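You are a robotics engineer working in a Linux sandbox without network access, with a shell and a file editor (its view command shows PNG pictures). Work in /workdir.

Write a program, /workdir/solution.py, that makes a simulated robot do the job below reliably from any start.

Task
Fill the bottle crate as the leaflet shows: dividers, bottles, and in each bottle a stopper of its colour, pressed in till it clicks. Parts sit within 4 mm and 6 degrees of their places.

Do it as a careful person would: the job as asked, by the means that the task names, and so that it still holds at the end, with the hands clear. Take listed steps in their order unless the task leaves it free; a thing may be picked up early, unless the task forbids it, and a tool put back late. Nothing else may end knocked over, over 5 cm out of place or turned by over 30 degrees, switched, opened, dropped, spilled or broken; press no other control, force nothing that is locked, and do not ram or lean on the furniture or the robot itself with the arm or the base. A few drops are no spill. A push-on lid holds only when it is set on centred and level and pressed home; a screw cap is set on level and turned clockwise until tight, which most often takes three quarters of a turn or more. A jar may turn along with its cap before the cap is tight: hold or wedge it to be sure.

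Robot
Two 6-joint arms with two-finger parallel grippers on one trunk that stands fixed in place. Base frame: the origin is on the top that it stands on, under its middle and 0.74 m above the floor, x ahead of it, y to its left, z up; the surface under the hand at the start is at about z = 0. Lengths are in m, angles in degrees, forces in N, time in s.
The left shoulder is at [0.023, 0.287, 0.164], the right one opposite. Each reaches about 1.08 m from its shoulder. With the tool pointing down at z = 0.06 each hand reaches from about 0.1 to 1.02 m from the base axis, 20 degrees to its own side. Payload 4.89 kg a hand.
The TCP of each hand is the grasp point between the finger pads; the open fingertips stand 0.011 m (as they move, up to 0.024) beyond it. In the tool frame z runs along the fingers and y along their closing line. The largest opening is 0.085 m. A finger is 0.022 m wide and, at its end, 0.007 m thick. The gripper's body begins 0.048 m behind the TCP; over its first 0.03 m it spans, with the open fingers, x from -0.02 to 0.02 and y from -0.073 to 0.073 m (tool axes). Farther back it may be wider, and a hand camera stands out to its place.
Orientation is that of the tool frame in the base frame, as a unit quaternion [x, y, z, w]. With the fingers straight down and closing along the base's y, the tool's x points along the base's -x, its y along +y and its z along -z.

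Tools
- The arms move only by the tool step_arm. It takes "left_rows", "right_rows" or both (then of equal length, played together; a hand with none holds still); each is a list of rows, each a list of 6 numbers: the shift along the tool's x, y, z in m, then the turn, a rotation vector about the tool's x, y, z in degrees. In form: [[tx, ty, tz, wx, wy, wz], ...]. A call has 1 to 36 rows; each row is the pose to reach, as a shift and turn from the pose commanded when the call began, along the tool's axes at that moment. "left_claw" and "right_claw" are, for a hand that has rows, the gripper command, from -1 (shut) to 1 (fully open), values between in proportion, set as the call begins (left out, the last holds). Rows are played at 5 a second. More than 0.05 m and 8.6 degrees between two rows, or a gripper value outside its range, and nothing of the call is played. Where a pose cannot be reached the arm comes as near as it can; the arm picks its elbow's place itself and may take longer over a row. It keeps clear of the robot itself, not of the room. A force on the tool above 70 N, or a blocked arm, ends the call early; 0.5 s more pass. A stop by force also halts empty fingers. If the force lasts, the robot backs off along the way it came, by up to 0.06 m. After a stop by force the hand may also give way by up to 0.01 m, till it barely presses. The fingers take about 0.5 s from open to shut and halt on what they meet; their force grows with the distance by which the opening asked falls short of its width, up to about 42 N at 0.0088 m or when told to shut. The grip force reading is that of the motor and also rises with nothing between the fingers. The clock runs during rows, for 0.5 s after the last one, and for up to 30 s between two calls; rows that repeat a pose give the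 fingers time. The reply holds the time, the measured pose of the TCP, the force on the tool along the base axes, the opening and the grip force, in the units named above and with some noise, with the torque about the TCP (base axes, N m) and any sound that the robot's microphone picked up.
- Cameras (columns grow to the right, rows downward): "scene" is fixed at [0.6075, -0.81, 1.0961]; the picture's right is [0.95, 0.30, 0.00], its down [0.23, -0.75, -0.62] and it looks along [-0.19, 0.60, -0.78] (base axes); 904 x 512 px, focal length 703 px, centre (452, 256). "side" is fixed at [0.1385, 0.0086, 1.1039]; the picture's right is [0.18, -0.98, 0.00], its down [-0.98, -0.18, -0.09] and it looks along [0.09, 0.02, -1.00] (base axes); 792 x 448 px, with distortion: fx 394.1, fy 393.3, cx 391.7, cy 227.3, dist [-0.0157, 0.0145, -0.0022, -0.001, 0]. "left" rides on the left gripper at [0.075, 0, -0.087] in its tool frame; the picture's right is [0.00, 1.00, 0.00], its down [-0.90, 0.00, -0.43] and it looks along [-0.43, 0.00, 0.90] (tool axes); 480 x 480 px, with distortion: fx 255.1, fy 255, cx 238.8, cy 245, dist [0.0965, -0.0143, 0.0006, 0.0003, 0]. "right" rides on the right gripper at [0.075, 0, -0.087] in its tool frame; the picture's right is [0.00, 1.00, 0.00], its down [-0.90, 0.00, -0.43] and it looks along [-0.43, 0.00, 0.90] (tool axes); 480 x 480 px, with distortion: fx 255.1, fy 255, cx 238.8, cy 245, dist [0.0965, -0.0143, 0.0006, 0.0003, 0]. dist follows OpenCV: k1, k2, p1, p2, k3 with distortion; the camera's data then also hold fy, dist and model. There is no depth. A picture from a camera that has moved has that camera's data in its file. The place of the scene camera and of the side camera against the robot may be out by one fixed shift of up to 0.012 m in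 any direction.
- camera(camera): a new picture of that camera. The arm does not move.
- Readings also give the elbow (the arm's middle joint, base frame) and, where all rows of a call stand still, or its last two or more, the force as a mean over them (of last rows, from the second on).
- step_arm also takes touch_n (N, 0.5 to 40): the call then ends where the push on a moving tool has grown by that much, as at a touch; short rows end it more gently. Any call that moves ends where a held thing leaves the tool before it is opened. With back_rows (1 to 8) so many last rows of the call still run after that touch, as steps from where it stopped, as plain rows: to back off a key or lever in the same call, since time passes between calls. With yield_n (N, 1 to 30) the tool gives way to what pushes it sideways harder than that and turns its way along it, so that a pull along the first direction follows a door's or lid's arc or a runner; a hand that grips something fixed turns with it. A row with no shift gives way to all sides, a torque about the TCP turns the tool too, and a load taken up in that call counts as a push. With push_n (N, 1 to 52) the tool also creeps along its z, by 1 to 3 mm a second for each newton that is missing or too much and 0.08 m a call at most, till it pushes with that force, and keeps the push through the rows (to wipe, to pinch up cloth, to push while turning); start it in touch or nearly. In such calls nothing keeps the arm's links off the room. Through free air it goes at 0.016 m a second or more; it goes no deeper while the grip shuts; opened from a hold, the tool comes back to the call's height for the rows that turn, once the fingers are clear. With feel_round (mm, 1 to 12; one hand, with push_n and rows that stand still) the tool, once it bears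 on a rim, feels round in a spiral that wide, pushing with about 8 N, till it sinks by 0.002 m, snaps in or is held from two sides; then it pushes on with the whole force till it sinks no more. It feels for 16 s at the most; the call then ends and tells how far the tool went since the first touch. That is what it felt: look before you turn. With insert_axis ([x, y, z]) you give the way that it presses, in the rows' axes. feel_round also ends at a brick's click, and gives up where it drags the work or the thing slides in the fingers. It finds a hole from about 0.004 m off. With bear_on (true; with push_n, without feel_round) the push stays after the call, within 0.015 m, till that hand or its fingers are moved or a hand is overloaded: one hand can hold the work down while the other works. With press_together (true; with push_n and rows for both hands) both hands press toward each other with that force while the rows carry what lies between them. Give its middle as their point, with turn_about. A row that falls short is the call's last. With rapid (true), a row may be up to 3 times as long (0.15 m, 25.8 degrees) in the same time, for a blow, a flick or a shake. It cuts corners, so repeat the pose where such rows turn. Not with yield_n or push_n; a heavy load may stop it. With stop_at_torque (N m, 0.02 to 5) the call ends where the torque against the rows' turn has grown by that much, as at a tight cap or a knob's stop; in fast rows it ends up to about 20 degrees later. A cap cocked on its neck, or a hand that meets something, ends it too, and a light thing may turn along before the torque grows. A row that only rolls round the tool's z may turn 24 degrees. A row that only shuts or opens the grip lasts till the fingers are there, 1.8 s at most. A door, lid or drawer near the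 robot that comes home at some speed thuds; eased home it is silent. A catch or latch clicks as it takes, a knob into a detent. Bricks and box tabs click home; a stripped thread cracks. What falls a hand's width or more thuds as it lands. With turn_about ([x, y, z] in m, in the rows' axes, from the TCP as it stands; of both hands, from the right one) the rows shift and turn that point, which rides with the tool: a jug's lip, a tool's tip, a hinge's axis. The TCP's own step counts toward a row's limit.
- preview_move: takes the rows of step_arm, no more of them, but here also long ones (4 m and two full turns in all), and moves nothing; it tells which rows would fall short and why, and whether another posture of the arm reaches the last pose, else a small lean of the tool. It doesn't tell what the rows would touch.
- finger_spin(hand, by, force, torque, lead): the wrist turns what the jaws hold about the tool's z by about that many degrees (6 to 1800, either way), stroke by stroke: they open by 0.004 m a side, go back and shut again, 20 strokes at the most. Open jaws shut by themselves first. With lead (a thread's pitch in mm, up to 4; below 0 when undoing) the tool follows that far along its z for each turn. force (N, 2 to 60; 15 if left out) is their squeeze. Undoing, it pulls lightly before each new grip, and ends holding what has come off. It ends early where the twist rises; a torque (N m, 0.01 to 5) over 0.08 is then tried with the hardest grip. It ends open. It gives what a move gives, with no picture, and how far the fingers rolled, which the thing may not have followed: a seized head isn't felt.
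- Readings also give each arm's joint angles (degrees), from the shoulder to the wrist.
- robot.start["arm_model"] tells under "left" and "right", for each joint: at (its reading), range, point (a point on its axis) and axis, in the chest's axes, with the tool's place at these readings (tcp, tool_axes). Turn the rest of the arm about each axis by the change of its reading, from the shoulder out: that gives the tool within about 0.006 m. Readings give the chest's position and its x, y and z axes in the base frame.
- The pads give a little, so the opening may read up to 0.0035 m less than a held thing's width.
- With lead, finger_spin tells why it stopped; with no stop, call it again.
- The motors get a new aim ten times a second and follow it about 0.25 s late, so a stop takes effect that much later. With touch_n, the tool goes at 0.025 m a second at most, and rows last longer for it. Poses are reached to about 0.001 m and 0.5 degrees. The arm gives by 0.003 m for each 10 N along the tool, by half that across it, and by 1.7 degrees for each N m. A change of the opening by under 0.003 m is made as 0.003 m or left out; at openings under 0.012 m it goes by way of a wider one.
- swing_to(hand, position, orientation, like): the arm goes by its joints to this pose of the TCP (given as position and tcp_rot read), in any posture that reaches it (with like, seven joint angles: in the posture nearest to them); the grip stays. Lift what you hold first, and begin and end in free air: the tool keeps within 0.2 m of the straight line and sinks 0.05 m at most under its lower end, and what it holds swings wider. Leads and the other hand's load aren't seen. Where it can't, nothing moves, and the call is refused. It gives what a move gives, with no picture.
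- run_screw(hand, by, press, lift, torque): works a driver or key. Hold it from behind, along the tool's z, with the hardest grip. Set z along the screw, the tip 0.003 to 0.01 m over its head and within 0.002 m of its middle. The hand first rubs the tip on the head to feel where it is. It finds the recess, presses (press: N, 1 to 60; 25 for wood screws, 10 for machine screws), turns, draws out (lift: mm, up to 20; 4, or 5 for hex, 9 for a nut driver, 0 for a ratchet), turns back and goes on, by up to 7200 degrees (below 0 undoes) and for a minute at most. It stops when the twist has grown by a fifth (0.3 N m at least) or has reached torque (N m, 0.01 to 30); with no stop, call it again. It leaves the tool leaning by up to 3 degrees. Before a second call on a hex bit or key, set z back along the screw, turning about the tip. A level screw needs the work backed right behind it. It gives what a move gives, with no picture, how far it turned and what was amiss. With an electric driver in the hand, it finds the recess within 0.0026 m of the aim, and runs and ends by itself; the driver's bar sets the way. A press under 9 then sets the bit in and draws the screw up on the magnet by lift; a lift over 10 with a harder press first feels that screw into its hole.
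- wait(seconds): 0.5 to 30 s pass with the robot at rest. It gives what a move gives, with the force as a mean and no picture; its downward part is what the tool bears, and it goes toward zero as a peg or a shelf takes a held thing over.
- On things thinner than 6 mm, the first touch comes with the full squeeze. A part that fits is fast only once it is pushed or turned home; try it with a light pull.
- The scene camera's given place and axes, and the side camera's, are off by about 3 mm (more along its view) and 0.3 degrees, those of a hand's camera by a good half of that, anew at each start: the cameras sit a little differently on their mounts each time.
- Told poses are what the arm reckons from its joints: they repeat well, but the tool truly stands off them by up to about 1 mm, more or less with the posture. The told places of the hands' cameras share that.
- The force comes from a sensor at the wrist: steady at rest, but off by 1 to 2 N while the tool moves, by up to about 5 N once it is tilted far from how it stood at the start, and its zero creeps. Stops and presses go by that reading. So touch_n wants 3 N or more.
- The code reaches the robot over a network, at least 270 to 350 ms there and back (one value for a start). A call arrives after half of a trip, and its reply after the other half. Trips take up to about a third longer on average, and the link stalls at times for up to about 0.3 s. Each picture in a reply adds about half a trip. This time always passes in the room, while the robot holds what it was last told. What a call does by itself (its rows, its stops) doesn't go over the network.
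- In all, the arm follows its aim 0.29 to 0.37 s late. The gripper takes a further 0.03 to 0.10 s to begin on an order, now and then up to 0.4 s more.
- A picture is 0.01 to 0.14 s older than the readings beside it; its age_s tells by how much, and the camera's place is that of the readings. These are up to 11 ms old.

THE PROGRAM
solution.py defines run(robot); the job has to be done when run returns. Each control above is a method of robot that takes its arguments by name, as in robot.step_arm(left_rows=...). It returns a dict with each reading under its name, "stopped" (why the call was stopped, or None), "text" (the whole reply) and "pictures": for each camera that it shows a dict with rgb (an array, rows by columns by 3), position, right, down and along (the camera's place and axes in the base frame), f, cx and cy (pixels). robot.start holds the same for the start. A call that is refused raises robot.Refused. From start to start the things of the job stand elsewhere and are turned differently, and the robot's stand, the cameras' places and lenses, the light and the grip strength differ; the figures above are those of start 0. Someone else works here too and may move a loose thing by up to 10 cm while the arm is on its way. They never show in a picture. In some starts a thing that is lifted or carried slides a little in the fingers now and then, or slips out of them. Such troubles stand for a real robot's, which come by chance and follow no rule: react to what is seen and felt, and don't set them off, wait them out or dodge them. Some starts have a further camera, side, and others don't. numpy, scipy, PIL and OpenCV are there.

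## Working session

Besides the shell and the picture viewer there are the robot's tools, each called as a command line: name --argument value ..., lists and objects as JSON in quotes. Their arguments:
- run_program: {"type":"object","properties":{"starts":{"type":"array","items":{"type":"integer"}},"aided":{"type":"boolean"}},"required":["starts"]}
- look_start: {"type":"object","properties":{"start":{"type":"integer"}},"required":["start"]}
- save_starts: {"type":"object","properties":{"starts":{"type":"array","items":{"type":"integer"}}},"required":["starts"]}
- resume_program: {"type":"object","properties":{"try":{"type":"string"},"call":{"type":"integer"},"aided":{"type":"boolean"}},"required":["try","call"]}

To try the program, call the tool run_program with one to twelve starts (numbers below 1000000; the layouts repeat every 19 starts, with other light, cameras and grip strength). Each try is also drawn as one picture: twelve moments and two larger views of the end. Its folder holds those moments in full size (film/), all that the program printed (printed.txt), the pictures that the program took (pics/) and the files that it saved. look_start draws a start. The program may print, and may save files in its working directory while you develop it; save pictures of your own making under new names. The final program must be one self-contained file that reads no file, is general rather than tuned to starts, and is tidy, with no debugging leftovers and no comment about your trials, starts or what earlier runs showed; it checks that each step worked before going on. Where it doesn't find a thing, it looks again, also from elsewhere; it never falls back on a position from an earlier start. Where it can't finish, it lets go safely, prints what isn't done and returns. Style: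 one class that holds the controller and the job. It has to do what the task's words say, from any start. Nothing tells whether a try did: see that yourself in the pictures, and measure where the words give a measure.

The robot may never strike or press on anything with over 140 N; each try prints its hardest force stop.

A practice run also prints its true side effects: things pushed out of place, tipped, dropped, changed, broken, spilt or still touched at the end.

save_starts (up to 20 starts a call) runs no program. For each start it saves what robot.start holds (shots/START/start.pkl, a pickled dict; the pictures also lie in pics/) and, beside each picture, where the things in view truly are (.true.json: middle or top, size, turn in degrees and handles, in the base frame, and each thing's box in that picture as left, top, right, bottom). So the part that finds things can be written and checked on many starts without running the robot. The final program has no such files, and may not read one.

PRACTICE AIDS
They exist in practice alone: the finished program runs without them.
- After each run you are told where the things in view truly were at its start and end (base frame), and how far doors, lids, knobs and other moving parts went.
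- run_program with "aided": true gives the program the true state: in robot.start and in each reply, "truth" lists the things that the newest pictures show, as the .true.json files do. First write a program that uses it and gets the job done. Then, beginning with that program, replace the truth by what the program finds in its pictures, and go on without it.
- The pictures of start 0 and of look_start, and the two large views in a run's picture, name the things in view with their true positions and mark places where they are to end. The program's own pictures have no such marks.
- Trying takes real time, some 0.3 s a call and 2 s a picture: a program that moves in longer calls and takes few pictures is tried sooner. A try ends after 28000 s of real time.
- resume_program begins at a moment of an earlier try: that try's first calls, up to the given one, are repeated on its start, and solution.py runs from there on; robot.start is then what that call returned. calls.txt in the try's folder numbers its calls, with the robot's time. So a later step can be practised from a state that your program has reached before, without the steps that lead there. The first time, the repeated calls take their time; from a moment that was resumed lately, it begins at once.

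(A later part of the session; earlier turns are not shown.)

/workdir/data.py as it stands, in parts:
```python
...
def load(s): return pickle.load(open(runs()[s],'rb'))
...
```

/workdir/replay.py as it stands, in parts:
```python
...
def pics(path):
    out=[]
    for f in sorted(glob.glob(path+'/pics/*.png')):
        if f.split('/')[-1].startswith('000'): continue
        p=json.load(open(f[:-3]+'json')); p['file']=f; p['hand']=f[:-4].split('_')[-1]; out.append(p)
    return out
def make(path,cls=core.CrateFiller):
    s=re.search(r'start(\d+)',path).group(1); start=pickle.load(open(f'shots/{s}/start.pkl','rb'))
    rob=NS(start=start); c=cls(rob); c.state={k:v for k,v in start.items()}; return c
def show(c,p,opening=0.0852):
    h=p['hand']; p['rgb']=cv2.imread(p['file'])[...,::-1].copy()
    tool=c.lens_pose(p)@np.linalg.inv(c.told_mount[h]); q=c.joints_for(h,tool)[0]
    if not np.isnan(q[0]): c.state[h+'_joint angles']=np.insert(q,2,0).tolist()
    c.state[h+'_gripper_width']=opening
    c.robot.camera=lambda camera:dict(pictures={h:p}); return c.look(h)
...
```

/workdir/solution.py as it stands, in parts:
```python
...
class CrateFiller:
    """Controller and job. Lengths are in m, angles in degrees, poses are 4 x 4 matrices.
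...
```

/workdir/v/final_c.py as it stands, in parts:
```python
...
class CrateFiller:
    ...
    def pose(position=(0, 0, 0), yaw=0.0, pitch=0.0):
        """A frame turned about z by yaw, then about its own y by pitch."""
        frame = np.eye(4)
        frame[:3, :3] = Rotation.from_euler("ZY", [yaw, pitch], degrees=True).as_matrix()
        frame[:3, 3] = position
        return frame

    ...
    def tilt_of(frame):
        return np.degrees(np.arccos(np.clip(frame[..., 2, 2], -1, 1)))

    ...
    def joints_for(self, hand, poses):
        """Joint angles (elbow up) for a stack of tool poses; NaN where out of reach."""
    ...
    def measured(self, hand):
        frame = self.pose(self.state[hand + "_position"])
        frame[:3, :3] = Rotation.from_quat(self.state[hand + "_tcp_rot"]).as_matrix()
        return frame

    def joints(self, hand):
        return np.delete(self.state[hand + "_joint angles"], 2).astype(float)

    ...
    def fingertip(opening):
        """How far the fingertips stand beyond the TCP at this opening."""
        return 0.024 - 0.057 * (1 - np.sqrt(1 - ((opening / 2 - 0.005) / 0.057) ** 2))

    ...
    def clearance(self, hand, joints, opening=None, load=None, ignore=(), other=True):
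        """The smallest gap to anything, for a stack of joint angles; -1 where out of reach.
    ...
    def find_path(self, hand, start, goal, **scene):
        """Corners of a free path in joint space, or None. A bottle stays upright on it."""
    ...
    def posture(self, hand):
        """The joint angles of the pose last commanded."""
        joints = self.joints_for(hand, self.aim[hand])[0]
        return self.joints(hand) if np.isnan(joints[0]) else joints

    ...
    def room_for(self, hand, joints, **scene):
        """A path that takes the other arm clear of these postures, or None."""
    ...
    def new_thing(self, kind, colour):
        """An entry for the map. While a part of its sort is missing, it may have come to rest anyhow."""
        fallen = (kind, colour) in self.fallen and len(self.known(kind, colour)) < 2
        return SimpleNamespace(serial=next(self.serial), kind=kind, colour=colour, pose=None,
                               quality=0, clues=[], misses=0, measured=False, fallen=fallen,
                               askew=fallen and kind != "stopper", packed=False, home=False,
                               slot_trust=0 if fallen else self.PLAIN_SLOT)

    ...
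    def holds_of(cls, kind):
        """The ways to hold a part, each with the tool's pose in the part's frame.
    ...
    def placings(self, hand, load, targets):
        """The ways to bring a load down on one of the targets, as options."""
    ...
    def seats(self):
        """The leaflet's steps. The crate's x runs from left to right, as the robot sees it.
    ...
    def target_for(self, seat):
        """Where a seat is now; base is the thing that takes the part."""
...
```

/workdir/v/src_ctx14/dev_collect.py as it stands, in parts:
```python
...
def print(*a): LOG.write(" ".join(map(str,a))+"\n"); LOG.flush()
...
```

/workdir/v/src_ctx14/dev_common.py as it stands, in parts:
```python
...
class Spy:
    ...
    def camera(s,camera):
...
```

View /workdir/pics/m118.png

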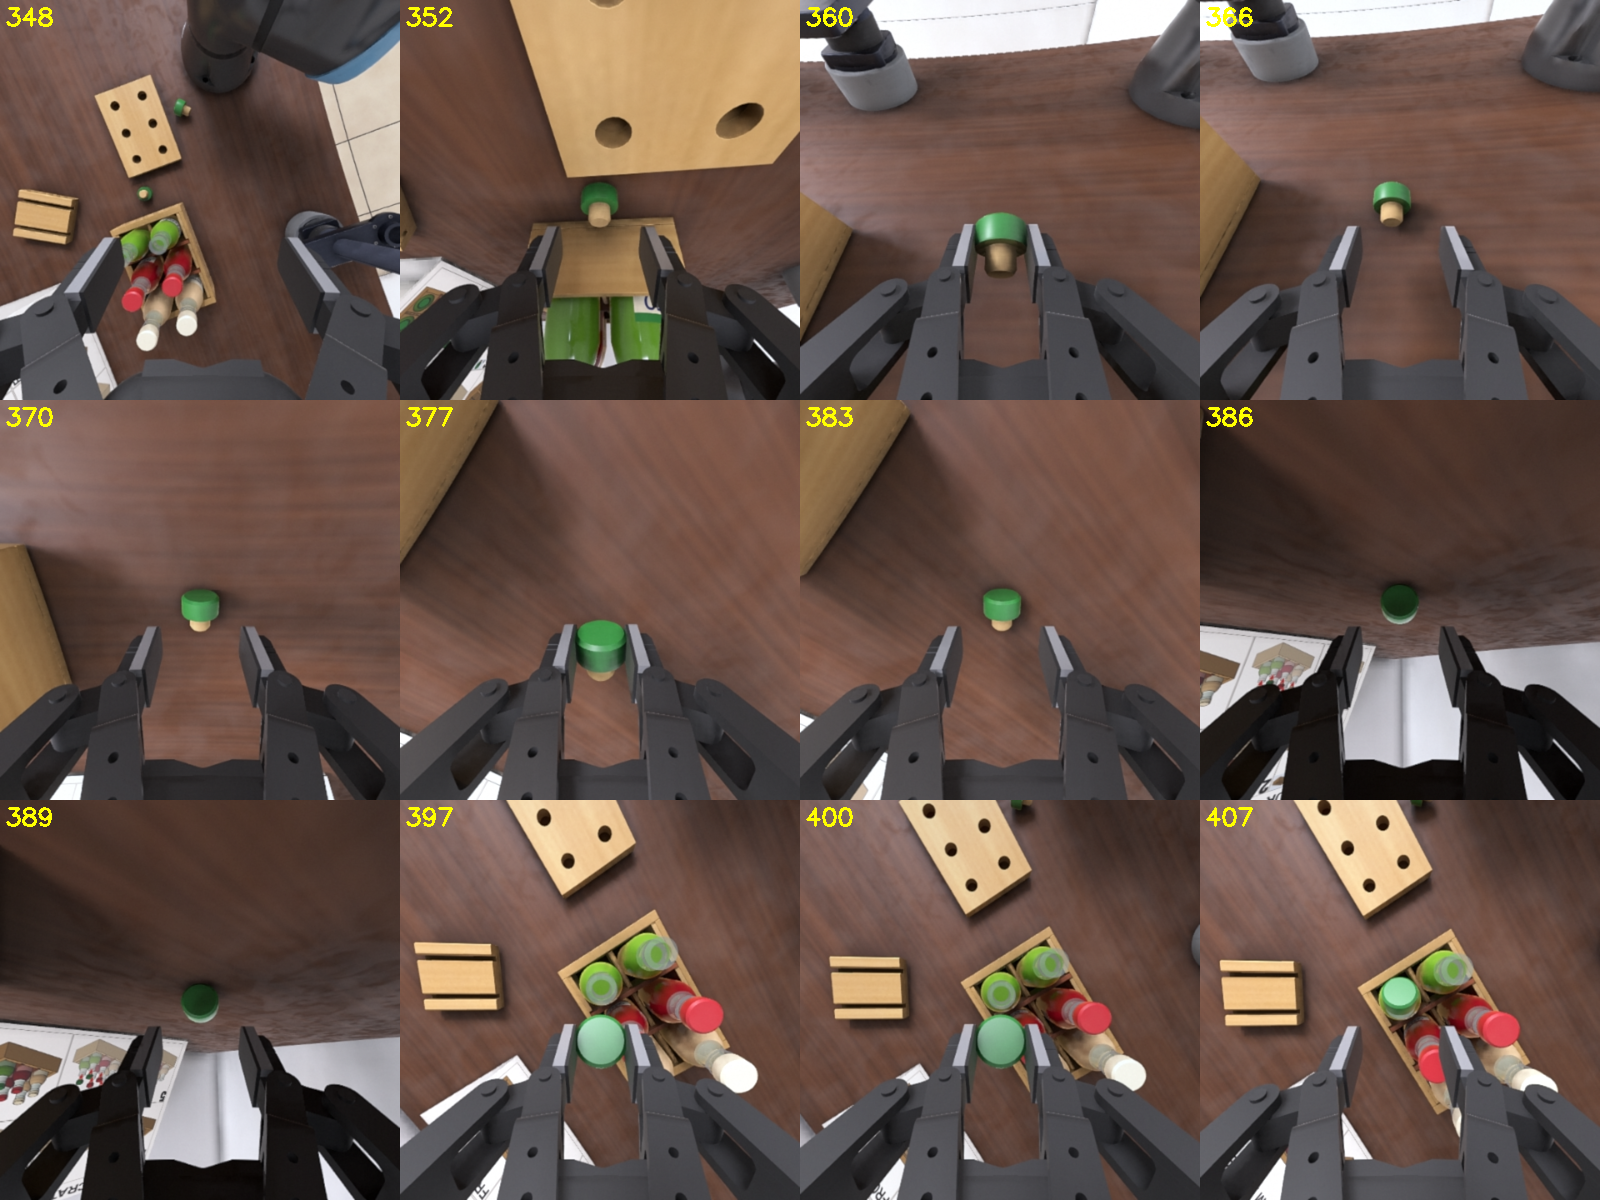

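View /workdir/pics/m118b.png

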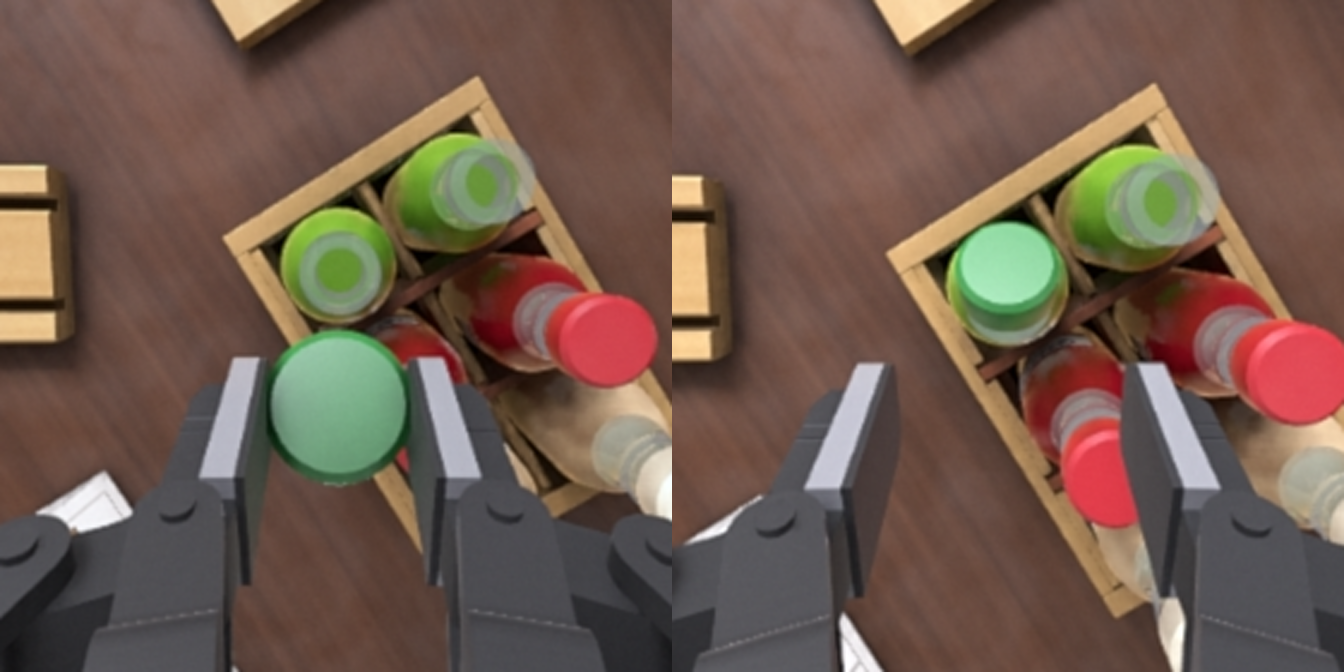

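```bash
cd /workdir; sed -n '/def measured/,$p' src/10_arm.py | head -5; grep -n "def " src/10_arm.py; sed -n '/    def play/,/    def rate/p' src/10_arm.py | head -130
```

```text
    def measured(self, hand):
        frame = self.pose(self.state[hand + "_position"])
        frame[:3, :3] = Rotation.from_quat(self.state[hand + "_tcp_rot"]).as_matrix()
        return frame

3:    def joints_for(self, hand, poses):
32:    def skeleton(self, hand, joints):
63:    def measured(self, hand):
68:    def joints(self, hand):
71:    def opening(self, hand):
75:    def fingertip(opening):
82:    def gripper_spheres(cls, opening):
99:    def part_spheres(thing):
110:    def solids_of(self, thing):
112:        def box(size):
115:        def rod(low, high, radius):
131:    def fixed_solids(self):
138:    def arm_spheres(self, hand, joints, opening, load=None):
154:    def arm_extent(self, hand):
160:    def gap_to_link(spheres, start, end, radius):
168:    def room_at(self, points, ignore=()):
177:    def gap_to(points, solids):
185:    def clearance(self, hand, joints, opening=None, load=None, ignore=(), other=True):
217:    def can_swing(self, hand, pans, load=None):
227:    def other(self, hand):
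233:    def joint_line(start, end, step=2.0):
237:    def find_path(self, hand, start, goal, **scene):
245:        def free(a, b):
284:    def random_posture(self, hand, start, goal):
298:    def play(self, hand, poses, opening=None, **options):
319:    def lose(self, hand, part, how, seat_pose=None):
326:    def move(self, hand, goal, stride=0.025, **options):
333:    def feel(self, hand, goals, stride, touch):
342:    def set_fingers(self, hand, opening):
345:    def accepts(self, hand, path):
358:    def follow(self, hand, path, opening=None):
379:    def posture(self, hand):
384:    def rest_postures(self, hand):
394:    def room_for(self, hand, joints, **scene):
399:        def gaps(posture):
402:        def lets_pass(posture):
418:    def rate(self, hand, tracks, **scene):
432:    def option(hand, track, cost, opening=None, ignore=(), onward=None, **more):
441:    def go_to_best(self, options):
    def play(self, hand, poses, opening=None, **options):
        """Moves the tool through the poses, one a row. Returns why it stopped, or None."""
        stopped = None
        while len(poses) and not stopped:
            rows = np.array([self.offset(self.aim[hand], pose) for pose in poses[:36]])
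            count = np.argmax(np.r_[np.linalg.norm(rows[:, 3:], axis=1) > 170, True])
            part, poses = poses[:count], poses[count:]
            call = {hand + "_rows": rows[:count].tolist()}
            if opening is not None:
                call[hand + "_claw"] = float(np.clip(2 * opening / self.FULL_OPENING - 1, -1, 1))
            self.state = self.robot.step_arm(**call, **options)
            stopped = self.state["stopped"]
            self.clicks += bool(re.search(r"heard:.*(snap|click)", self.state["text"]))
            strayed = np.linalg.norm(self.offset(part[-1], self.measured(hand))[:3]) > 0.0025
            self.aim[hand] = self.measured(hand) if stopped or strayed else part[-1]
        load = self.held[hand]
        if load and self.opening(hand) < 0.6 * load.hold.width:
            load.thing.pose = self.aim[hand] @ load.grip
            self.lose(hand, load.thing, "slipped out of the fingers", load.place)
        return stopped

    def lose(self, hand, part, how, seat_pose=None):
        """Notes that a part has fallen, perhaps into its seat, and ends the present step."""
        self.held[hand], self.lost = None, (hand, part, seat_pose)
        self.fallen.add((part.kind, part.colour))
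        self.forget(part)
        raise RuntimeError(f"the {part.kind} {how}")

    def move(self, hand, goal, stride=0.025, **options):
        """A straight move that starts and ends gently."""
        offset = self.offset(self.aim[hand], goal)
        count = int(1.5 * max(np.linalg.norm(offset[:3]) / stride, np.linalg.norm(offset[3:]) / 8)) + 1
        t = np.arange(1, count + 1) / count
        return self.play(hand, self.between(self.aim[hand], goal, t * t * (3 - 2 * t)), **options)

    def feel(self, hand, goals, stride, touch):
        """A slow move to a pose, or through several, that ends at a touch. Returns the way left."""
        corners, poses = [self.aim[hand], *np.reshape(goals, (-1, 4, 4))], []
        for start, end in zip(corners, corners[1:]):
            count = int(np.linalg.norm(self.offset(start, end) / [1, 1, 1, 600, 600, 600]) / stride) + 1
            poses += list(self.between(start, end, np.arange(1, count + 1) / count))
        stopped = self.play(hand, poses, touch_n=touch)
        return np.linalg.norm(self.offset(self.aim[hand], corners[-1])[:3]) if stopped else 0

    def set_fingers(self, hand, opening):
        self.play(hand, [self.aim[hand]] * 3, opening)

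    def accepts(self, hand, path):
        """Whether the robot's own check lets the arm go along a path."""
        line = np.concatenate([self.joint_line(a, b) for a, b in zip(path, path[1:])])
        picks = np.unique(np.linspace(0, len(line) - 1, 36).astype(int))
        rows = np.array([self.offset(self.aim[hand], p) for p in self.skeleton(hand, line[picks])[0]])
        for before, turn in zip(rows[:, 3:], rows[1:, 3:]):
            if np.linalg.norm(turn - before) > 180:
                turn -= 360 * self.unit(turn)
        try:
            return "fall short" not in self.robot.preview_move(**{hand + "_rows": rows.tolist()})["text"]
        except self.robot.Refused:
            return False

    def follow(self, hand, path, opening=None):
        """Plays a path that is given by its corners in joint space."""
        stride = 0.03 if self.held[hand] else 0.045
        poses = []
        for start, end in zip(path, path[1:]):
            fine = self.skeleton(hand, np.linspace(start, end, 121))[0]
            shift = np.linalg.norm(np.diff(fine[:, :3, 3], axis=0), axis=1)
            turn = Rotation.from_matrix(fine[:-1, :3, :3].transpose(0, 2, 1) @ fine[1:, :3, :3])
            rows = np.r_[0, np.cumsum(np.maximum(shift / stride, np.degrees(turn.magnitude()) / 7.5))]
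            if rows[-1] > 0.01:
                pace = np.r_[0.35, 0.7, np.ones(max(int(np.ceil(rows[-1] - 2.1)), 0)), 0.7, 0.35]
                shares = np.interp(np.cumsum(pace) / pace.sum(), rows / rows[-1], np.linspace(0, 1, 121))
                poses += list(self.skeleton(hand, start + shares[:, None] * (end - start))[0])
        if not poses:
            poses = [self.aim[hand]] * (opening is not None)
        if not poses:
            return
        stopped = self.play(hand, poses, opening)
        if stopped or np.linalg.norm(self.measured(hand)[:3, 3] - poses[-1][:3, 3]) > 0.006:
            raise RuntimeError(f"the {hand} arm did not get where it was sent: {stopped}")

    def posture(self, hand):
        """The joint angles of the pose last commanded."""
        joints = self.joints_for(hand, self.aim[hand])[0]
        return self.joints(hand) if np.isnan(joints[0]) else joints

    def rest_postures(self, hand):
        """Postures with the hand high up, those nearest to the present one first."""
        now = self.posture(hand)
        postures = np.array([(pan, lift, elbow, lift + elbow, 90, np.clip(now[5], -150, 150))
                             for pan in range(-150, 121, 15)
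                             for lift, elbow in self.HIGH_POSTURES])
        postures = postures[self.can_swing(hand, postures[:, 0])]
        postures = postures[self.clearance(hand, postures, other=None) > 0.015]
        return postures[np.argsort(np.abs(postures - now)[:, :3] @ [1, 0.5, 0.25])]

    def room_for(self, hand, joints, **scene):
        """A path that takes the other arm clear of these postures, or None."""
        second = self.other(hand)
        alone = np.minimum(self.clearance(hand, joints, other=None, **scene), 0.025)

        def gaps(posture):
            return self.clearance(hand, joints, other=posture, **scene)

        def lets_pass(posture):
            return np.all(gaps(posture) >= np.minimum(alone, 0.001))

        now = self.posture(second)
        lack = np.max(alone - gaps(now))
        if lack > 0:
            postures = self.rest_postures(second)
            postures = postures[self.clearance(second, postures) > 0.015]
            lacks = np.array([np.max(alone - gaps(posture)) for posture in postures])
            for index in np.argsort(np.ceil(np.maximum(lacks, 0) / 0.005), kind="stable")[:4]:
                if lacks[index] < lack and lets_pass(postures[index]):
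                    path = self.find_path(second, now, postures[index])
                    if path and self.accepts(second, path):
                        return path
        return [now] if lets_pass(now) else None

    def rate(self, hand, tracks, **scene):
```

```bash
cd /workdir; cat > src/dev_cocked_probe.py <<'E'

def run(robot):
    c=CrateFiller(robot)
E
cat > /tmp/probe.py <<'E'
def run(robot):
    print(robot.start.keys())
    r=robot.camera(camera='left')
    for t in r['truth']:
        if 'green' in t['name']: print(t)
    print(r['text'][:900])
E
cp /tmp/probe.py solution.py; rm src/dev_cocked_probe.py; sed -n '418,470p' src/10_arm.py
```

```text
    def rate(self, hand, tracks, **scene):
        """The cost of each track, a row of tool poses: lower with more room, infinite if blocked."""
        count, length = tracks.shape[:2]
        joints = self.joints_for(hand, tracks)
        joints[~self.can_swing(hand, joints[:, 0], scene.get("load"))] = np.nan
        gaps = self.clearance(hand, joints, other=None, **scene).reshape(count, length).min(axis=1)
        costs = (np.abs(joints[::length] - self.posture(hand)) @ [2, 1, 1, 1, 1, 1.5]) / 1000
        costs += 1.5 * np.clip(1 - gaps / 0.025, 0, 1) ** 2 + (180 - self.tilt_of(tracks[:, -1])) / 60
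        for failed_hand, failed in self.failed_poses:
            alike = np.linalg.norm((tracks[:, 0] - failed)[:, :3] * [1, 1, 1, 10], axis=(1, 2)) < 0.5
            costs += alike * (failed_hand == hand)
        return np.where(gaps > 0.003, costs, np.inf)

    @staticmethod
    def option(hand, track, cost, opening=None, ignore=(), onward=None, **more):
        """Something that a hand could go and do.

        track: the tool poses that it takes. opening: that of the fingers, if it is to change.
        ignore: the things that it may touch there. onward: the pose to which it goes afterwards.
        """
        return SimpleNamespace(hand=hand, track=track, cost=cost, opening=opening, ignore=ignore,
                               onward=track[0] if onward is None else onward, **more)

    def go_to_best(self, options):
        """Takes a hand to the start of the cheapest option's track that has a free path.

        The other arm makes room if it has to. Returns that option, or None.
        """
        effort = dict.fromkeys(self.HANDS, 0)
        for option in sorted(options, key=lambda o: o.cost):
            hand, opening, ignore = option.hand, option.opening, option.ignore
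            if np.isinf(option.cost) or effort[hand] >= 48:
                continue
            start, track = self.posture(hand), self.joints_for(hand, option.track)
            scene = dict(opening=opening, load=self.held[hand])
            least_room = self.room_for(hand, np.r_[[start], track], ignore=ignore, **scene)
            alone = least_room and self.find_path(hand, start, track[0], other=None, **scene)
            effort[hand] += 8 if least_room else 1
            if not alone:
                continue
            way = np.concatenate([*(self.joint_line(a, b, 8) for a, b in zip(alone, alone[1:])), track])
            onward = self.joints_for(hand, option.onward)[0]
            for needed in (np.r_[way, self.joint_line(track[0], onward, 8)], way, None):
                room = least_room if needed is None else self.room_for(hand, needed, ignore=ignore, **scene)
                path = room and self.find_path(hand, start, track[0], other=room[-1], **scene)
                if path:
                    self.follow(self.other(hand), room)
                    if not self.accepts(hand, [*path, track[-1]]):
                        break
                    self.last_pose = hand, option.track[0]
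                    self.follow(hand, path, opening)
                    return option
        return None
```

resume_program --try "055_start118" --call 358 --aided true

```text
start 118: the program ran to its end; ended at 765 s after 1 calls; force stops 0; side effects: none; picture: runs/056_start118/film.png
truly, at the start (base frame, m): slotted divider middle [0.528, -0.208, 0.044], turned -31.0 degrees; slotted divider middle [0.499, -0.256, 0.044], turned -31.0 degrees; cream liqueur bottle middle [0.269, 0.092, 0.075], turned 120.0 degrees; cream liqueur bottle middle [0.259, 0.324, 0.075], turned -70.0 degrees; red liqueur bottle middle [0.192, 0.194, 0.075], turned -164.0 degrees; red liqueur bottle middle [0.438, 0.023, 0.075], turned 69.0 degrees; green liqueur bottle middle [0.167, 0.062, 0.075], turned -145.0 degrees; green liqueur bottle middle [0.389, 0.149, 0.075], turned -64.0 degrees; cream stopper middle [0.016, -0.124, 0.015], turned -173.0 degrees; cream stopper middle [0.476, -0.05, 0.015], turned -23.0 degrees; red stopper middle [0.123, -0.059, 0.015], turned 2.0 degrees; red stopper middle [0.405, -0.375, 0.015], turned 117.0 degrees; green stopper middle [0.374, -0.238, 0.015], turned -119.0 degrees; green stopper middle [0.149, -0.325, 0.015], turned -97.0 degrees; leaflet middle [0.619, 0.125, 0.133], turned -89.0 degrees; divider rack middle [0.514, -0.232, 0.013], turned -31.0 degrees
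truly, at the end (base frame, m): slotted divider middle [0.309, -0.091, 0.04], turned 0.0 degrees; slotted divider middle [0.308, -0.029, 0.04], turned 0.0 degrees; cream liqueur bottle middle [0.34, 0.001, 0.083], turned 108.0 degrees; cream liqueur bottle middle [0.278, 0.002, 0.083], turned -93.0 degrees; red liqueur bottle middle [0.277, -0.06, 0.083], turned 160.0 degrees; red liqueur bottle middle [0.339, -0.06, 0.083], turned 40.0 degrees; green liqueur bottle middle [0.339, -0.122, 0.083], turned 173.0 degrees; green liqueur bottle middle [0.279, -0.122, 0.083], turned -78.0 degrees; cream stopper middle [0.278, 0.002, 0.159], turned -103.0 degrees; cream stopper middle [0.34, 0.001, 0.159], turned -21.0 degrees; red stopper middle [0.277, -0.06, 0.159], turned 33.0 degrees; red stopper middle [0.339, -0.06, 0.159], turned 161.0 degrees; green stopper middle [0.336, -0.126, 0.165], turned 78.0 degrees; green stopper middle [0.167, -0.341, 0.015], turned -133.0 degrees; bottle crate middle [0.308, -0.06, 0.035], turned -90.0 degrees; divider rack middle [0.514, -0.232, 0.013], turned -31.0 degrees
dict_keys(['stopped', 'text', 't', 'left_position', 'left_tcp_rot', 'left_wrist_force', 'left_torque', 'left_gripper_width', 'left_grip_force', 'left_joint angles', 'left_elbow', 'right_position', 'right_tcp_rot', 'right_wrist_force', 'right_torque', 'right_gripper_width', 'right_grip_force', 'right_joint angles', 'right_elbow', 'chest position', 'chest axes', 'taken', 'truth', 'pictures', 'arm_model'])
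{'name': 'green liqueur bottle', 'centre': [0.339, -0.122, 0.083], 'size': [0.05, 0.05, 0.15], 'yaw': 173.0, 'tilt': 0, 'foot_top_z': [0.008, 0.158]}
{'name': 'green liqueur bottle', 'centre': [0.279, -0.122, 0.083], 'size': [0.05, 0.05, 0.15], 'yaw': -78.0, 'tilt': 0, 'foot_top_z': [0.008, 0.158]}
{'name': 'green stopper', 'centre': [0.336, -0.126, 0.165], 'size': [0.03, 0.03, 0.03], 'yaw': 78.0, 'tilt': 32, 'foot_top_z': [0.143, 0.187]}
{'name': 'green stopper', 'centre': [0.167, -0.341, 0.015], 'size': [0.03, 0.03, 0.03], 'yaw': -133.0, 'tilt': 90, 'foot_top_z': [-0.005, 0.035]}
taken
```

```bash
cd /workdir; cp v/final_c.py solution.py; python3 - <<'E'
import re,glob,collections,core
print('tip',core.CrateFiller.fingertip(0),core.CrateFiller.fingertip(.03),core.CrateFiller.fingertip(.06))
rows=[]
for f in sorted(glob.glob('runs/0[3-5]*/log.txt')):
    L=open(f).read().split('\n'); step=''
    for i,l in enumerate(L):
        if l.startswith('STEP'): step=l
        if l=='  press' and 'stopper' in step:
            z=None;snap=None;n=0;last=[m for m in L[max(0,i-4):i] if 'measure stopper' in m]
            for m in L[i+1:i+20]:
                if not m.startswith('    #'): break
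                if 'touch_n' in m and z is None:
                    z=float(re.search(r'\[[-\d.]+, [-\d.]+, ([-\d.]+)\]',m).group(1))
                if 'push_n' in m: n+=1
                if 'snap' in m and snap is None: snap=n
            rows.append((f.split('/')[1],z,snap,last[-1][-60:] if last else ''))
print(len(rows))
print(sorted(collections.Counter(round(r[1]*1000) for r in rows if r[1]).items()))
print(collections.Counter(r[2] for r in rows))
for r in rows:
    if r[1] and (r[2] is None or r[1]>0.2045 or r[2]>3): print(r)
E
python3 - <<'E'
import cv2,numpy as np,json
d='/workdir/runs/055_start118/pics/'
ids=[243,251,258,268,275,283,294,301,309,318,330,334]
ims=[]
for i in ids:
    im=cv2.imread(f'{d}{i}_left.png'); im=cv2.resize(im,(320,320)); cv2.putText(im,str(i),(5,25),0,.8,(0,255,255),2); ims.append(im)
    print(i,np.round(json.load(open(f'{d}{i}_left.json'))['position'],3))
cv2.imwrite('/workdir/pics/m118.png',np.vstack([np.hstack(ims[k:k+4]) for k in (0,4,8)]))
E
awk 'NR>255 && NR<305' runs/055_start118/calls.txt | awk '{printf "%s:%s:%s ", $1,$2,substr($4,1,4)} END{print ""}'
```

```text
tip 0.02378027826631356 0.023115951386392802 0.018224993899462794
199
[(198, 3), (199, 131), (200, 61), (207, 3), (208, 1)]
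Counter({2: 92, 3: 78, 1: 26, None: 1, 4: 1, 5: 1})
('045_start86', 0.2073, None, '.57 moved [-6.7, 4.0, 0.0] err [-4.2, 0.9, -6.0] tilt 0.0/26')
('045_start86', 0.2074, 4, '')
('049_start103', 0.208, 5, '.69 moved [3.2, -7.9, 0.0] err [2.0, -3.2, -6.0] tilt 0.0/29')
('049_start89', 0.2071, 3, '.51 moved [2.1, -3.5, 0.0] err [0.8, -2.8, -6.0] tilt 0.0/21')
243 [ 0.104 -0.202  0.158]
251 [0.365 0.051 0.311]
258 [0.374 0.059 0.302]
268 [ 0.478 -0.374  0.18 ]
275 [ 0.392 -0.008  0.335]
283 [ 0.39  -0.009  0.327]
294 [ 0.05  -0.082  0.183]
301 [ 0.226 -0.113  0.335]
309 [ 0.224 -0.116  0.328]
318 [ 0.328 -0.299  0.182]
330 [ 0.446 -0.188  0.479]
334 [ 0.231 -0.246  0.158]
256:533.5:prev 257:537.9:step 258:538.2:came 259:540.6:step 260:545.0:step 261:546.1:step 262:549.2:step 263:550.9:step 264:552.7:step 265:553.0:came 266:553.8:prev 267:555.5:step 268:560.1:step 269:562.6:step 270:565.2:step 271:566.8:step 272:567.8:prev 273:571.4:step 274:571.7:came 275:574.3:step 276:576.8:step 277:578.6:step 278:580.2:step 279:580.5:prev 280:582.6:step 281:584.3:step 282:587.1:wait 283:588.1:prev 284:590.5:step 285:590.8:came 286:592.4:prev 287:598.2:step 288:600.4:step 289:600.7:came 290:603.3:step 291:605.8:step 292:607.6:step 293:609.1:step 294:611.4:step 295:617.1:step 296:618.9:step 297:620.7:step 298:623.5:wait 299:624.4:prev 300:630.4:step 301:632.5:step 302:632.8:came 303:642.4:prev 304:645.3:step 
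```

View /workdir/pics/m118.png

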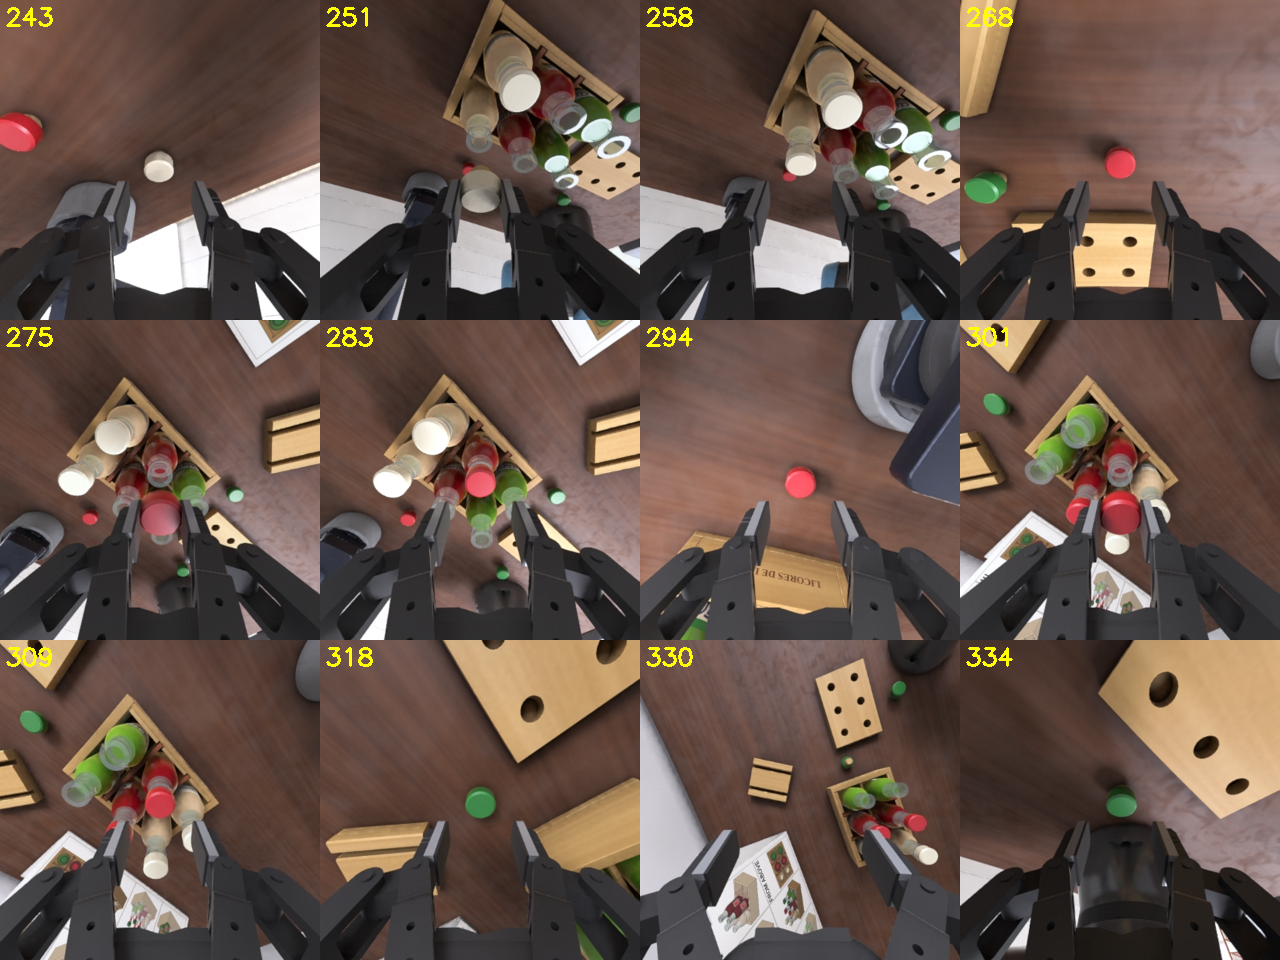

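```bash
cd /workdir; cat > solution.py <<'E'
import pickle
def run(robot):
    pickle.dump({k:v for k,v in robot.start.items() if k!='pictures'},open('state.pkl','wb'))
    print({k:v for k,v in robot.start.items() if k not in('pictures','arm_model','text','truth')})
E
sed -n '131,297p' src/10_arm.py; ls shots | tr '\n' ' '
```

```text
    def fixed_solids(self):
        """The mast between the two arms: its foot, its plate, its leaning rod and its head."""
        return [(self.pose((0, 0, 0.02)), (0.02, 0.02, 0.03), 0.035),
                (self.pose((-0.02, 0, 0.1)), (0.092, 0.03, 0.017), 0.003),
                (self.pose((-0.107, 0, 0.55), 0, -13.4), (0, 0, 0.47), 0.028),
                (self.pose((-0.13, 0, 0.9)), (0, 0, 0.2), 0.12)]

    def arm_spheres(self, hand, joints, opening, load=None):
        """Spheres that cover the links and those that cover gripper and load, and the links."""
        poses, links = self.skeleton(hand, joints)
        body = []
        for start, end, radius in links[1:]:
            count = int(np.linalg.norm(end[0] - start[0]) / 0.045) + 2
            centres = np.linspace(start, end, count, axis=1)
            body.append(np.dstack([centres, np.full(centres.shape[:2], radius + 0.002)]))
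        local = self.gripper_spheres(opening)
        if load is not None:
            carried = self.part_spheres(load.thing)
            local = np.r_[local, np.c_[self.apply(load.grip, carried[:, :3]), carried[:, 3]]]
        centres = local[:, :3] @ poses[:, :3, :3].transpose(0, 2, 1) + poses[:, None, :3, 3]
        tool = np.dstack([centres, np.broadcast_to(local[:, 3], centres.shape[:2])])
        return np.concatenate(body, axis=1), tool, links

    def arm_extent(self, hand):
        body, tool, _ = self.arm_spheres(hand, self.joints(hand), self.opening(hand))
        spheres = np.r_[body[0], tool[0]]
        return np.max(spheres[:, :2] + spheres[:, 3:], axis=0)

    @staticmethod
    def gap_to_link(spheres, start, end, radius):
        """For each posture the smallest gap between its spheres and a link."""
        along = (end - start)[:, None]
        rel = spheres[..., :3] - start[:, None]
        share = np.clip(np.sum(rel * along, -1) / np.sum(along ** 2, -1), 0, 1)
        gaps = np.linalg.norm(rel - share[..., None] * along, axis=-1) - spheres[..., 3]
        return gaps.min(axis=1) - radius

    def room_at(self, points, ignore=()):
        """The distance from each point to the nearest thing."""
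        solids = self.fixed_solids()
        for thing in self.things:
            if thing not in ignore:
                solids += self.solids_of(thing)
        return self.gap_to(points, solids)

    @staticmethod
    def gap_to(points, solids):
        """The distance from each point to the nearest of some rounded boxes."""
        room = np.full(points.shape[:-1], np.inf)
        for frame, half, radius in solids:
            outside = np.maximum(np.abs((points - frame[:3, 3]) @ frame[:3, :3]) - half, 0)
            room = np.minimum(room, np.sqrt(np.einsum("...k,...k->...", outside, outside)) - radius)
        return room

    def clearance(self, hand, joints, opening=None, load=None, ignore=(), other=True):
        """The smallest gap to anything, for a stack of joint angles; -1 where out of reach.

        other: True for the other arm as it stands, its joint angles, or None for its foot alone.
        """
        joints = np.reshape(joints, (-1, 6))
        result = np.full(len(joints), -1.0)
        usable = ~np.isnan(joints[:, 0])
        if not usable.any():
            return result
        opening = self.opening(hand) if opening is None else opening
        body, tool, links = self.arm_spheres(hand, joints[usable], opening, load)
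        spheres = np.concatenate([body, tool], axis=1)
        centres, radii = spheres[..., :3], spheres[..., 3]
        gaps = [np.min(self.walls - centres[..., :2] - radii[..., None], axis=(1, 2)),
                np.min(centres[..., 2] - radii, axis=1) + 0.008]
        gaps.append(np.min(self.room_at(centres, (*ignore, load and load.thing)) - radii, axis=1))
        front = np.concatenate([body[:, -8:], tool], axis=1)
        gaps += [self.gap_to_link(front, *link) - 0.016 for link in links[:3]]
        gaps += [self.gap_to_link(tool, start, end, 0.051) for start, end, _ in links[4:6]]
        second = self.other(hand)
        frames, far_links = self.skeleton(second, self.joints(second) if other is True or other is None
                                          else other)
        tcp, axis = frames[:, :3, 3], frames[:, :3, 2]
        far_links.append((tcp - 0.03 * axis, tcp - 0.09 * axis, 0.1))
        if self.held[second]:
            far_links.append((tcp, (frames @ self.held[second].grip)[:, :3, 3], 0.035))
        gaps += [self.gap_to_link(spheres, *link) - 0.012
                 for link in far_links[:1 if other is None else None]]
        result[usable] = np.min(gaps, axis=0)
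        return result

    def can_swing(self, hand, pans, load=None):
        """Which of these angles the shoulder gets to without sweeping through a tall thing."""
        every = np.arange(-180, 181)
        start, end, radius = self.skeleton(hand, every[:, None] * np.eye(6)[0])[1][1]
        room = self.room_at(np.linspace(start, end, 8), [load and load.thing]).min(axis=0) - radius
        now = self.joints(hand)[0]
        blocked = every[room < min(0.006, np.interp(now, every, room) - 0.001)]
        low, high = max(blocked[blocked < now], default=-180), min(blocked[blocked > now], default=180)
        return (pans > low) & (pans < high)

    def other(self, hand):
        return self.HANDS[1 - self.HANDS.index(hand)]

    # ------------------------------------------------------------------ paths

    @staticmethod
    def joint_line(start, end, step=2.0):
        span = np.max(np.abs(end - start) * [1, 1, 1, 0.5, 0.5, 0.25])
        return np.linspace(start, end, int(span / step) + 2)

    def find_path(self, hand, start, goal, **scene):
        """Corners of a free path in joint space, or None. A bottle stays upright on it."""
        load = scene.get("load")
        ends = self.clearance(hand, [start, goal], **scene)
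        if ends[1] < 0:
            return None
        needs = np.minimum(ends - 0.002, 0.02)

        def free(a, b):
            line = self.joint_line(a, b)
            poses = self.skeleton(hand, line)[0]
            usable = np.all(np.abs(self.joints_for(hand, poses) - line) < 1, axis=1)
            if not usable[-1] or not usable[np.argmax(usable):].all():
                return False
            if load is not None and load.thing.kind == "bottle":
                tilts = self.tilt_of(poses @ load.grip)
                if tilts.max() > max(10, tilts[0] + 1, tilts[-1] + 1):
                    return False
            away = np.linalg.norm(poses[:, None, :3, 3] - tips, axis=2)
            wanted = np.minimum(0.02, np.min(needs + 0.1 * np.maximum(away - 0.03, 0), axis=1))
            return np.all(self.clearance(hand, line, **scene) >= wanted)

        first, last = self.skeleton(hand, [start, goal])[0]
        tips = np.array([first[:3, 3], last[:3, 3]])
        if free(start, goal):
            return [start, goal]
        for height in np.arange(max(tips[:, 2]), 0.5, 0.035):
            a, b = self.joints_for(hand, [self.raised(p, height - p[2, 3]) for p in (first, last)])
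            if not np.isnan(a + b).any() and free(a, b) and free(start, a) and free(b, goal):
                return [start, a, b, goal]
        trees = [[[start]], [[goal]]]
        for _ in range(250):
            via = self.random_posture(hand, start, goal)
            if self.clearance(hand, via, **scene)[0] < 0.02:
                continue
            joined = []
            for tree in trees:
                nearest = sorted(tree, key=lambda path: np.abs(path[-1] - via)[:3].sum())[:2]
                branch = next((path for path in [tree[0]] + nearest[:len(tree) - 1]
                               if free(path[-1], via)), None)
                if branch is not None:
                    tree.append(branch + [via])
                    joined.append(branch)
            if len(joined) == 2:
                return joined[0] + [via] + joined[1][::-1]
        return None

    def random_posture(self, hand, start, goal):
        """A posture near one of the two given ones, or a high one between them."""
        share = np.clip(self.random.uniform(-0.5, 1.5), 0, 1)
        near = start + share * (goal - start)
        via = near + self.random.normal(size=6) * [20, 15, 20, 0, 0, 40] * self.random.uniform(0.2, 1.3)
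        if self.random.uniform() < 0.4:
            via[1:3] = self.random.choice(self.HIGH_POSTURES)
        low, high = self.joint_range[hand]
        via = np.clip(via, low + 4, high - 4)
        via[3] += via[1] + via[2] - near[1] - near[2]
        return via

    # ------------------------------------------------------------------ moving

0 1 10 100 103 106 11 12 13 14 15 16 17 18 2 3 4 5 6 7 8 9 
```

resume_program --try "055_start118" --call 293

```text
start 118: the program ran to its end; ended at 609 s after 0 calls; force stops 0; side effects: crate stopper5 is still touched; picture: runs/057_start118/film.png
truly, at the start (base frame, m): slotted divider middle [0.528, -0.208, 0.044], turned -31.0 degrees; slotted divider middle [0.499, -0.256, 0.044], turned -31.0 degrees; cream liqueur bottle middle [0.269, 0.092, 0.075], turned 120.0 degrees; cream liqueur bottle middle [0.259, 0.324, 0.075], turned -70.0 degrees; red liqueur bottle middle [0.192, 0.194, 0.075], turned -164.0 degrees; red liqueur bottle middle [0.438, 0.023, 0.075], turned 69.0 degrees; green liqueur bottle middle [0.167, 0.062, 0.075], turned -145.0 degrees; green liqueur bottle middle [0.389, 0.149, 0.075], turned -64.0 degrees; cream stopper middle [0.016, -0.124, 0.015], turned -173.0 degrees; cream stopper middle [0.476, -0.05, 0.015], turned -23.0 degrees; red stopper middle [0.123, -0.059, 0.015], turned 2.0 degrees; red stopper middle [0.405, -0.375, 0.015], turned 117.0 degrees; green stopper middle [0.374, -0.238, 0.015], turned -119.0 degrees; green stopper middle [0.149, -0.325, 0.015], turned -97.0 degrees; leaflet middle [0.619, 0.125, 0.133], turned -89.0 degrees; divider rack middle [0.514, -0.232, 0.013], turned -31.0 degrees
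truly, at the end (base frame, m): 
{'stopped': None, 't': 609.1, 'left_position': [0.1495, -0.3222, 0.0587], 'left_tcp_rot': [0.921, 0.368, -0.121, 0.047], 'left_wrist_force': [1.4, -0.9, 0.3], 'left_torque': [0.12, 0.17, -0.1], 'left_gripper_width': 0.0297, 'left_grip_force': 40.4, 'left_joint angles': [68.2, 39.3, 0.0, 83.1, 127.9, 76.1, -67.6], 'left_elbow': [0.1529, 0.168, 0.4928], 'right_position': [0.071, -0.2184, 0.6601], 'right_tcp_rot': [0.348, 0.938, 0.002, 0.003], 'right_wrist_force': [-0.2, -0.2, -0.8], 'right_torque': [0.03, -0.03, -0.03], 'right_gripper_width': 0.0, 'right_grip_force': 32.7, 'right_joint angles': [45.7, -20.2, 0.0, 50.4, 30.5, 90.2, 86.4], 'right_elbow': [-0.047, -0.52, 0.5631], "left joints allow a turn about the tool's z of": [50.0, -50.0], 'chest position': [0.0, 0.0, 0.164], 'chest axes': [[1.0, 0.0, 0.0], [0.0, 1.0, 0.0], [0.0, 0.0, 1.0]]}
```

save_starts --starts '[117,118]'

```text
shots/117: start.pkl, pics/000_scene.true.json, pics/000_right.true.json, pics/000_left.true.json, pics/000_side.true.json
shots/118: start.pkl, pics/000_scene.true.json, pics/000_right.true.json, pics/000_left.true.json, pics/000_side.true.json
```

```bash
cd /workdir; cp v/final_c.py solution.py; export OMP_NUM_THREADS=1; cat > t_noway.py <<'E'
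import replay,pickle,numpy as np,core,time
from types import SimpleNamespace as NS
np.set_printoptions(precision=4,suppress=True,linewidth=170)
path='runs/055_start118'
c=replay.make(path)
P=replay.pics(path)
for p in P[:9]: replay.show(c,p)
print(c.walls,c.table_edges,[(t.kind,np.round(t.pose[:3,3],3).tolist()) for t in c.things if t.kind in('crate','block','rack','leaflet')])
c.things=[t for t in c.things if t.kind in('crate','block','rack','leaflet')]
def add(kind,colour,P,packed=False):
    x=c.new_thing(kind,colour); x.pose=P; x.packed=packed; c.things.append(x); return x
for s in c.seats()[:-2]:
    add(s.kind,s.colour,c.pose((.308,-.06,0),-90)@s.pose,True)
st=pickle.load(open('runs/057_start118/state.pkl','rb')); c.state=st
c.aim={h:c.measured(h) for h in c.HANDS}
part=add('stopper','green',c.pose((.149,-.325,.02)))
hold=min(c.holds_of('stopper'),key=lambda h:abs(c.tilt_of(h.tool)-c.tilt_of(c.aim['left']))+100*(np.sign(h.tool[2,0])!=np.sign(c.aim['left'][2,0])))
print(hold.lean,c.tilt_of(c.aim['left']))
load=c.held['left']=NS(thing=part,hold=hold,grip=np.linalg.inv(hold.tool))
seat=c.seats()[-2]; T=c.target_for(seat)
opts=c.placings('left',load,[T]); print(sorted(round(o.cost,2) for o in opts))
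q=c.posture('left'); print(q,c.joints('left'),c.joints_for('left',c.aim['left']))
print('start gaps',c.clearance('left',q,load=load,other=None),c.clearance('left',q,load=load))
for o in sorted(opts,key=lambda o:o.cost)[:5]:
    tr=c.joints_for('left',o.track); t=time.time()
    room=c.room_for('left',np.r_[[q],tr],ignore=o.ignore,opening=None,load=load)
    print(o.cost,room and len(room), room and c.find_path('left',q,tr[0],other=None,opening=None,load=load) is not None,time.time()-t)
pickle.dump((c.things,c.walls,c.table_edges),open('/tmp/map118.pkl','wb'))
E
python3 t_noway.py; sed -n 1,62p src/10_arm.py
```

```text
[0.73 0.59] [[-0.03 -0.73]
 [ 0.75  0.61]] [('crate', [0.31, -0.058, 0.0]), ('block', [0.264, -0.336, 0.0]), ('rack', [0.513, -0.233, 0.0]), ('leaflet', [0.614, 0.131, -0.0])]
-15 165.08691844861207
[np.float64(0.46), np.float64(0.51), np.float64(0.52), np.float64(0.57), np.float64(0.59), np.float64(0.61), np.float64(0.66), np.float64(0.68), np.float64(0.72), np.float64(0.73), np.float64(0.75), np.float64(0.76), np.float64(0.76), np.float64(0.79), np.float64(0.8), np.float64(0.8), np.float64(0.82), np.float64(0.82), np.float64(0.82), np.float64(0.83), np.float64(0.85), np.float64(0.86), np.float64(0.86), np.float64(inf)]
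[ 68.2383  39.3175  83.0502 127.8801  76.1216 -67.5304] [ 68.2  39.3  83.1 127.9  76.1 -67.6] [[ 68.2383  39.3175  83.0502 127.8801  76.1216 -67.5304]]
start gaps [0.0123] [-0.0013]
0.46026621617024244 None None 0.03813052177429199
0.5069639734442919 None None 0.03597879409790039
0.5249045060984159 None None 0.035549163818359375
0.5680384055509307 None None 0.03517460823059082
0.5948468122023478 None None 0.03541231155395508
    # ------------------------------------------------------------------ kinematics

    def joints_for(self, hand, poses):
        """Joint angles (elbow up) for a stack of tool poses; NaN where out of reach."""
        poses = np.reshape(poses, (-1, 4, 4))
        mirror = self.mirror[hand]
        tool_x, tool_z = poses[:, :3, 0] * mirror, poses[:, :3, 2] * mirror
        wrist = (poses[:, :3, 3] - self.foot[hand]) * mirror - self.WRIST_TO_TCP * tool_z
        with np.errstate(invalid="ignore"):
            pan = (np.arctan2(wrist[:, 1], wrist[:, 0])
                   - np.arcsin(self.WRIST_SIDE / np.hypot(wrist[:, 0], wrist[:, 1])))
            out = np.c_[np.cos(pan), np.sin(pan), 0 * pan]
            side = np.c_[-np.sin(pan), np.cos(pan), 0 * pan]
            link = np.cross(tool_z, side)
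            link /= np.linalg.norm(link, axis=1, keepdims=True)
            end = wrist - self.WRIST_LINK * link
            far, high = np.sum(end * out, 1), end[:, 2] - self.SHOULDER_HEIGHT
            upper, fore = self.UPPER_ARM, self.FOREARM
            elbow = np.arccos((far ** 2 + high ** 2 - upper ** 2 - fore ** 2) / (2 * upper * fore))
            lift = np.arctan2(far, high) - np.arctan2(fore * np.sin(elbow),
                                                      upper + fore * np.cos(elbow))
            bend = lift + elbow - np.arctan2(-link[:, 2], np.sum(link * out, 1))
            swing = np.arccos(np.sum(tool_z * side, 1))
            roll = np.arctan2(np.sum(tool_x * np.cross(link, tool_z), 1), -np.sum(tool_x * link, 1))
            joints = np.degrees(np.c_[pan, lift, elbow, bend, swing, roll])
            low, high = self.joint_range[hand]
            usable = np.all((joints > low + 3) & (joints < high - 3), axis=1)
            usable &= (np.abs(joints[:, 2] - 80) < 68) & (np.abs(joints[:, 4] - 90) < 68)
        joints[~usable] = np.nan
        return joints

    def skeleton(self, hand, joints):
        """Tool poses, and the links as (start, end, radius), for a stack of joint angles."""
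        pan, lift, elbow, bend, swing, roll = np.radians(np.reshape(joints, (-1, 6))).T[..., None]
        mirror, up = self.mirror[hand], np.array([0, 0, 1.0])
        out = np.c_[np.cos(pan), np.sin(pan), 0 * pan] * mirror
        side = np.c_[-np.sin(pan), np.cos(pan), 0 * pan] * mirror
        foot = self.foot[hand] + 0 * out
        shoulder = foot + self.SHOULDER_HEIGHT * up
        knee = shoulder + self.UPPER_ARM * (np.sin(lift) * out + np.cos(lift) * up)
        end = knee + self.FOREARM * (np.sin(lift + elbow) * out + np.cos(lift + elbow) * up)
        pitch = lift + elbow - bend
        link = np.cos(pitch) * out - np.sin(pitch) * up
        below = -np.sin(pitch) * out - np.cos(pitch) * up
        tool_z = np.sin(swing) * below + np.cos(swing) * side
        across = np.sin(swing) * side - np.cos(swing) * below
        tool_x = np.sin(roll) * across - np.cos(roll) * link
        corner = end + self.WRIST_SIDE * side
        wrist = corner + self.WRIST_LINK * link
        poses = np.tile(np.eye(4), (len(out), 1, 1))
        poses[:, :3] = np.stack([tool_x, np.cross(tool_z, tool_x), tool_z,
                                 wrist + self.WRIST_TO_TCP * tool_z], axis=2)
        links = [(foot + 0.03 * up, shoulder, 0.068),
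                 (shoulder, shoulder + 0.138 * side, 0.082),
                 (shoulder + 0.138 * side, knee + 0.138 * side, 0.055),
                 (knee + 0.02 * side, knee + 0.15 * side, 0.064),
                 (knee + 0.007 * side, end + 0.007 * side, 0.069),
                 (end, corner, 0.047),
                 (corner - 0.02 * link, wrist, 0.047),
                 (wrist - 0.02 * tool_z, wrist + 0.1 * tool_z, 0.045)]
        return poses, links
```

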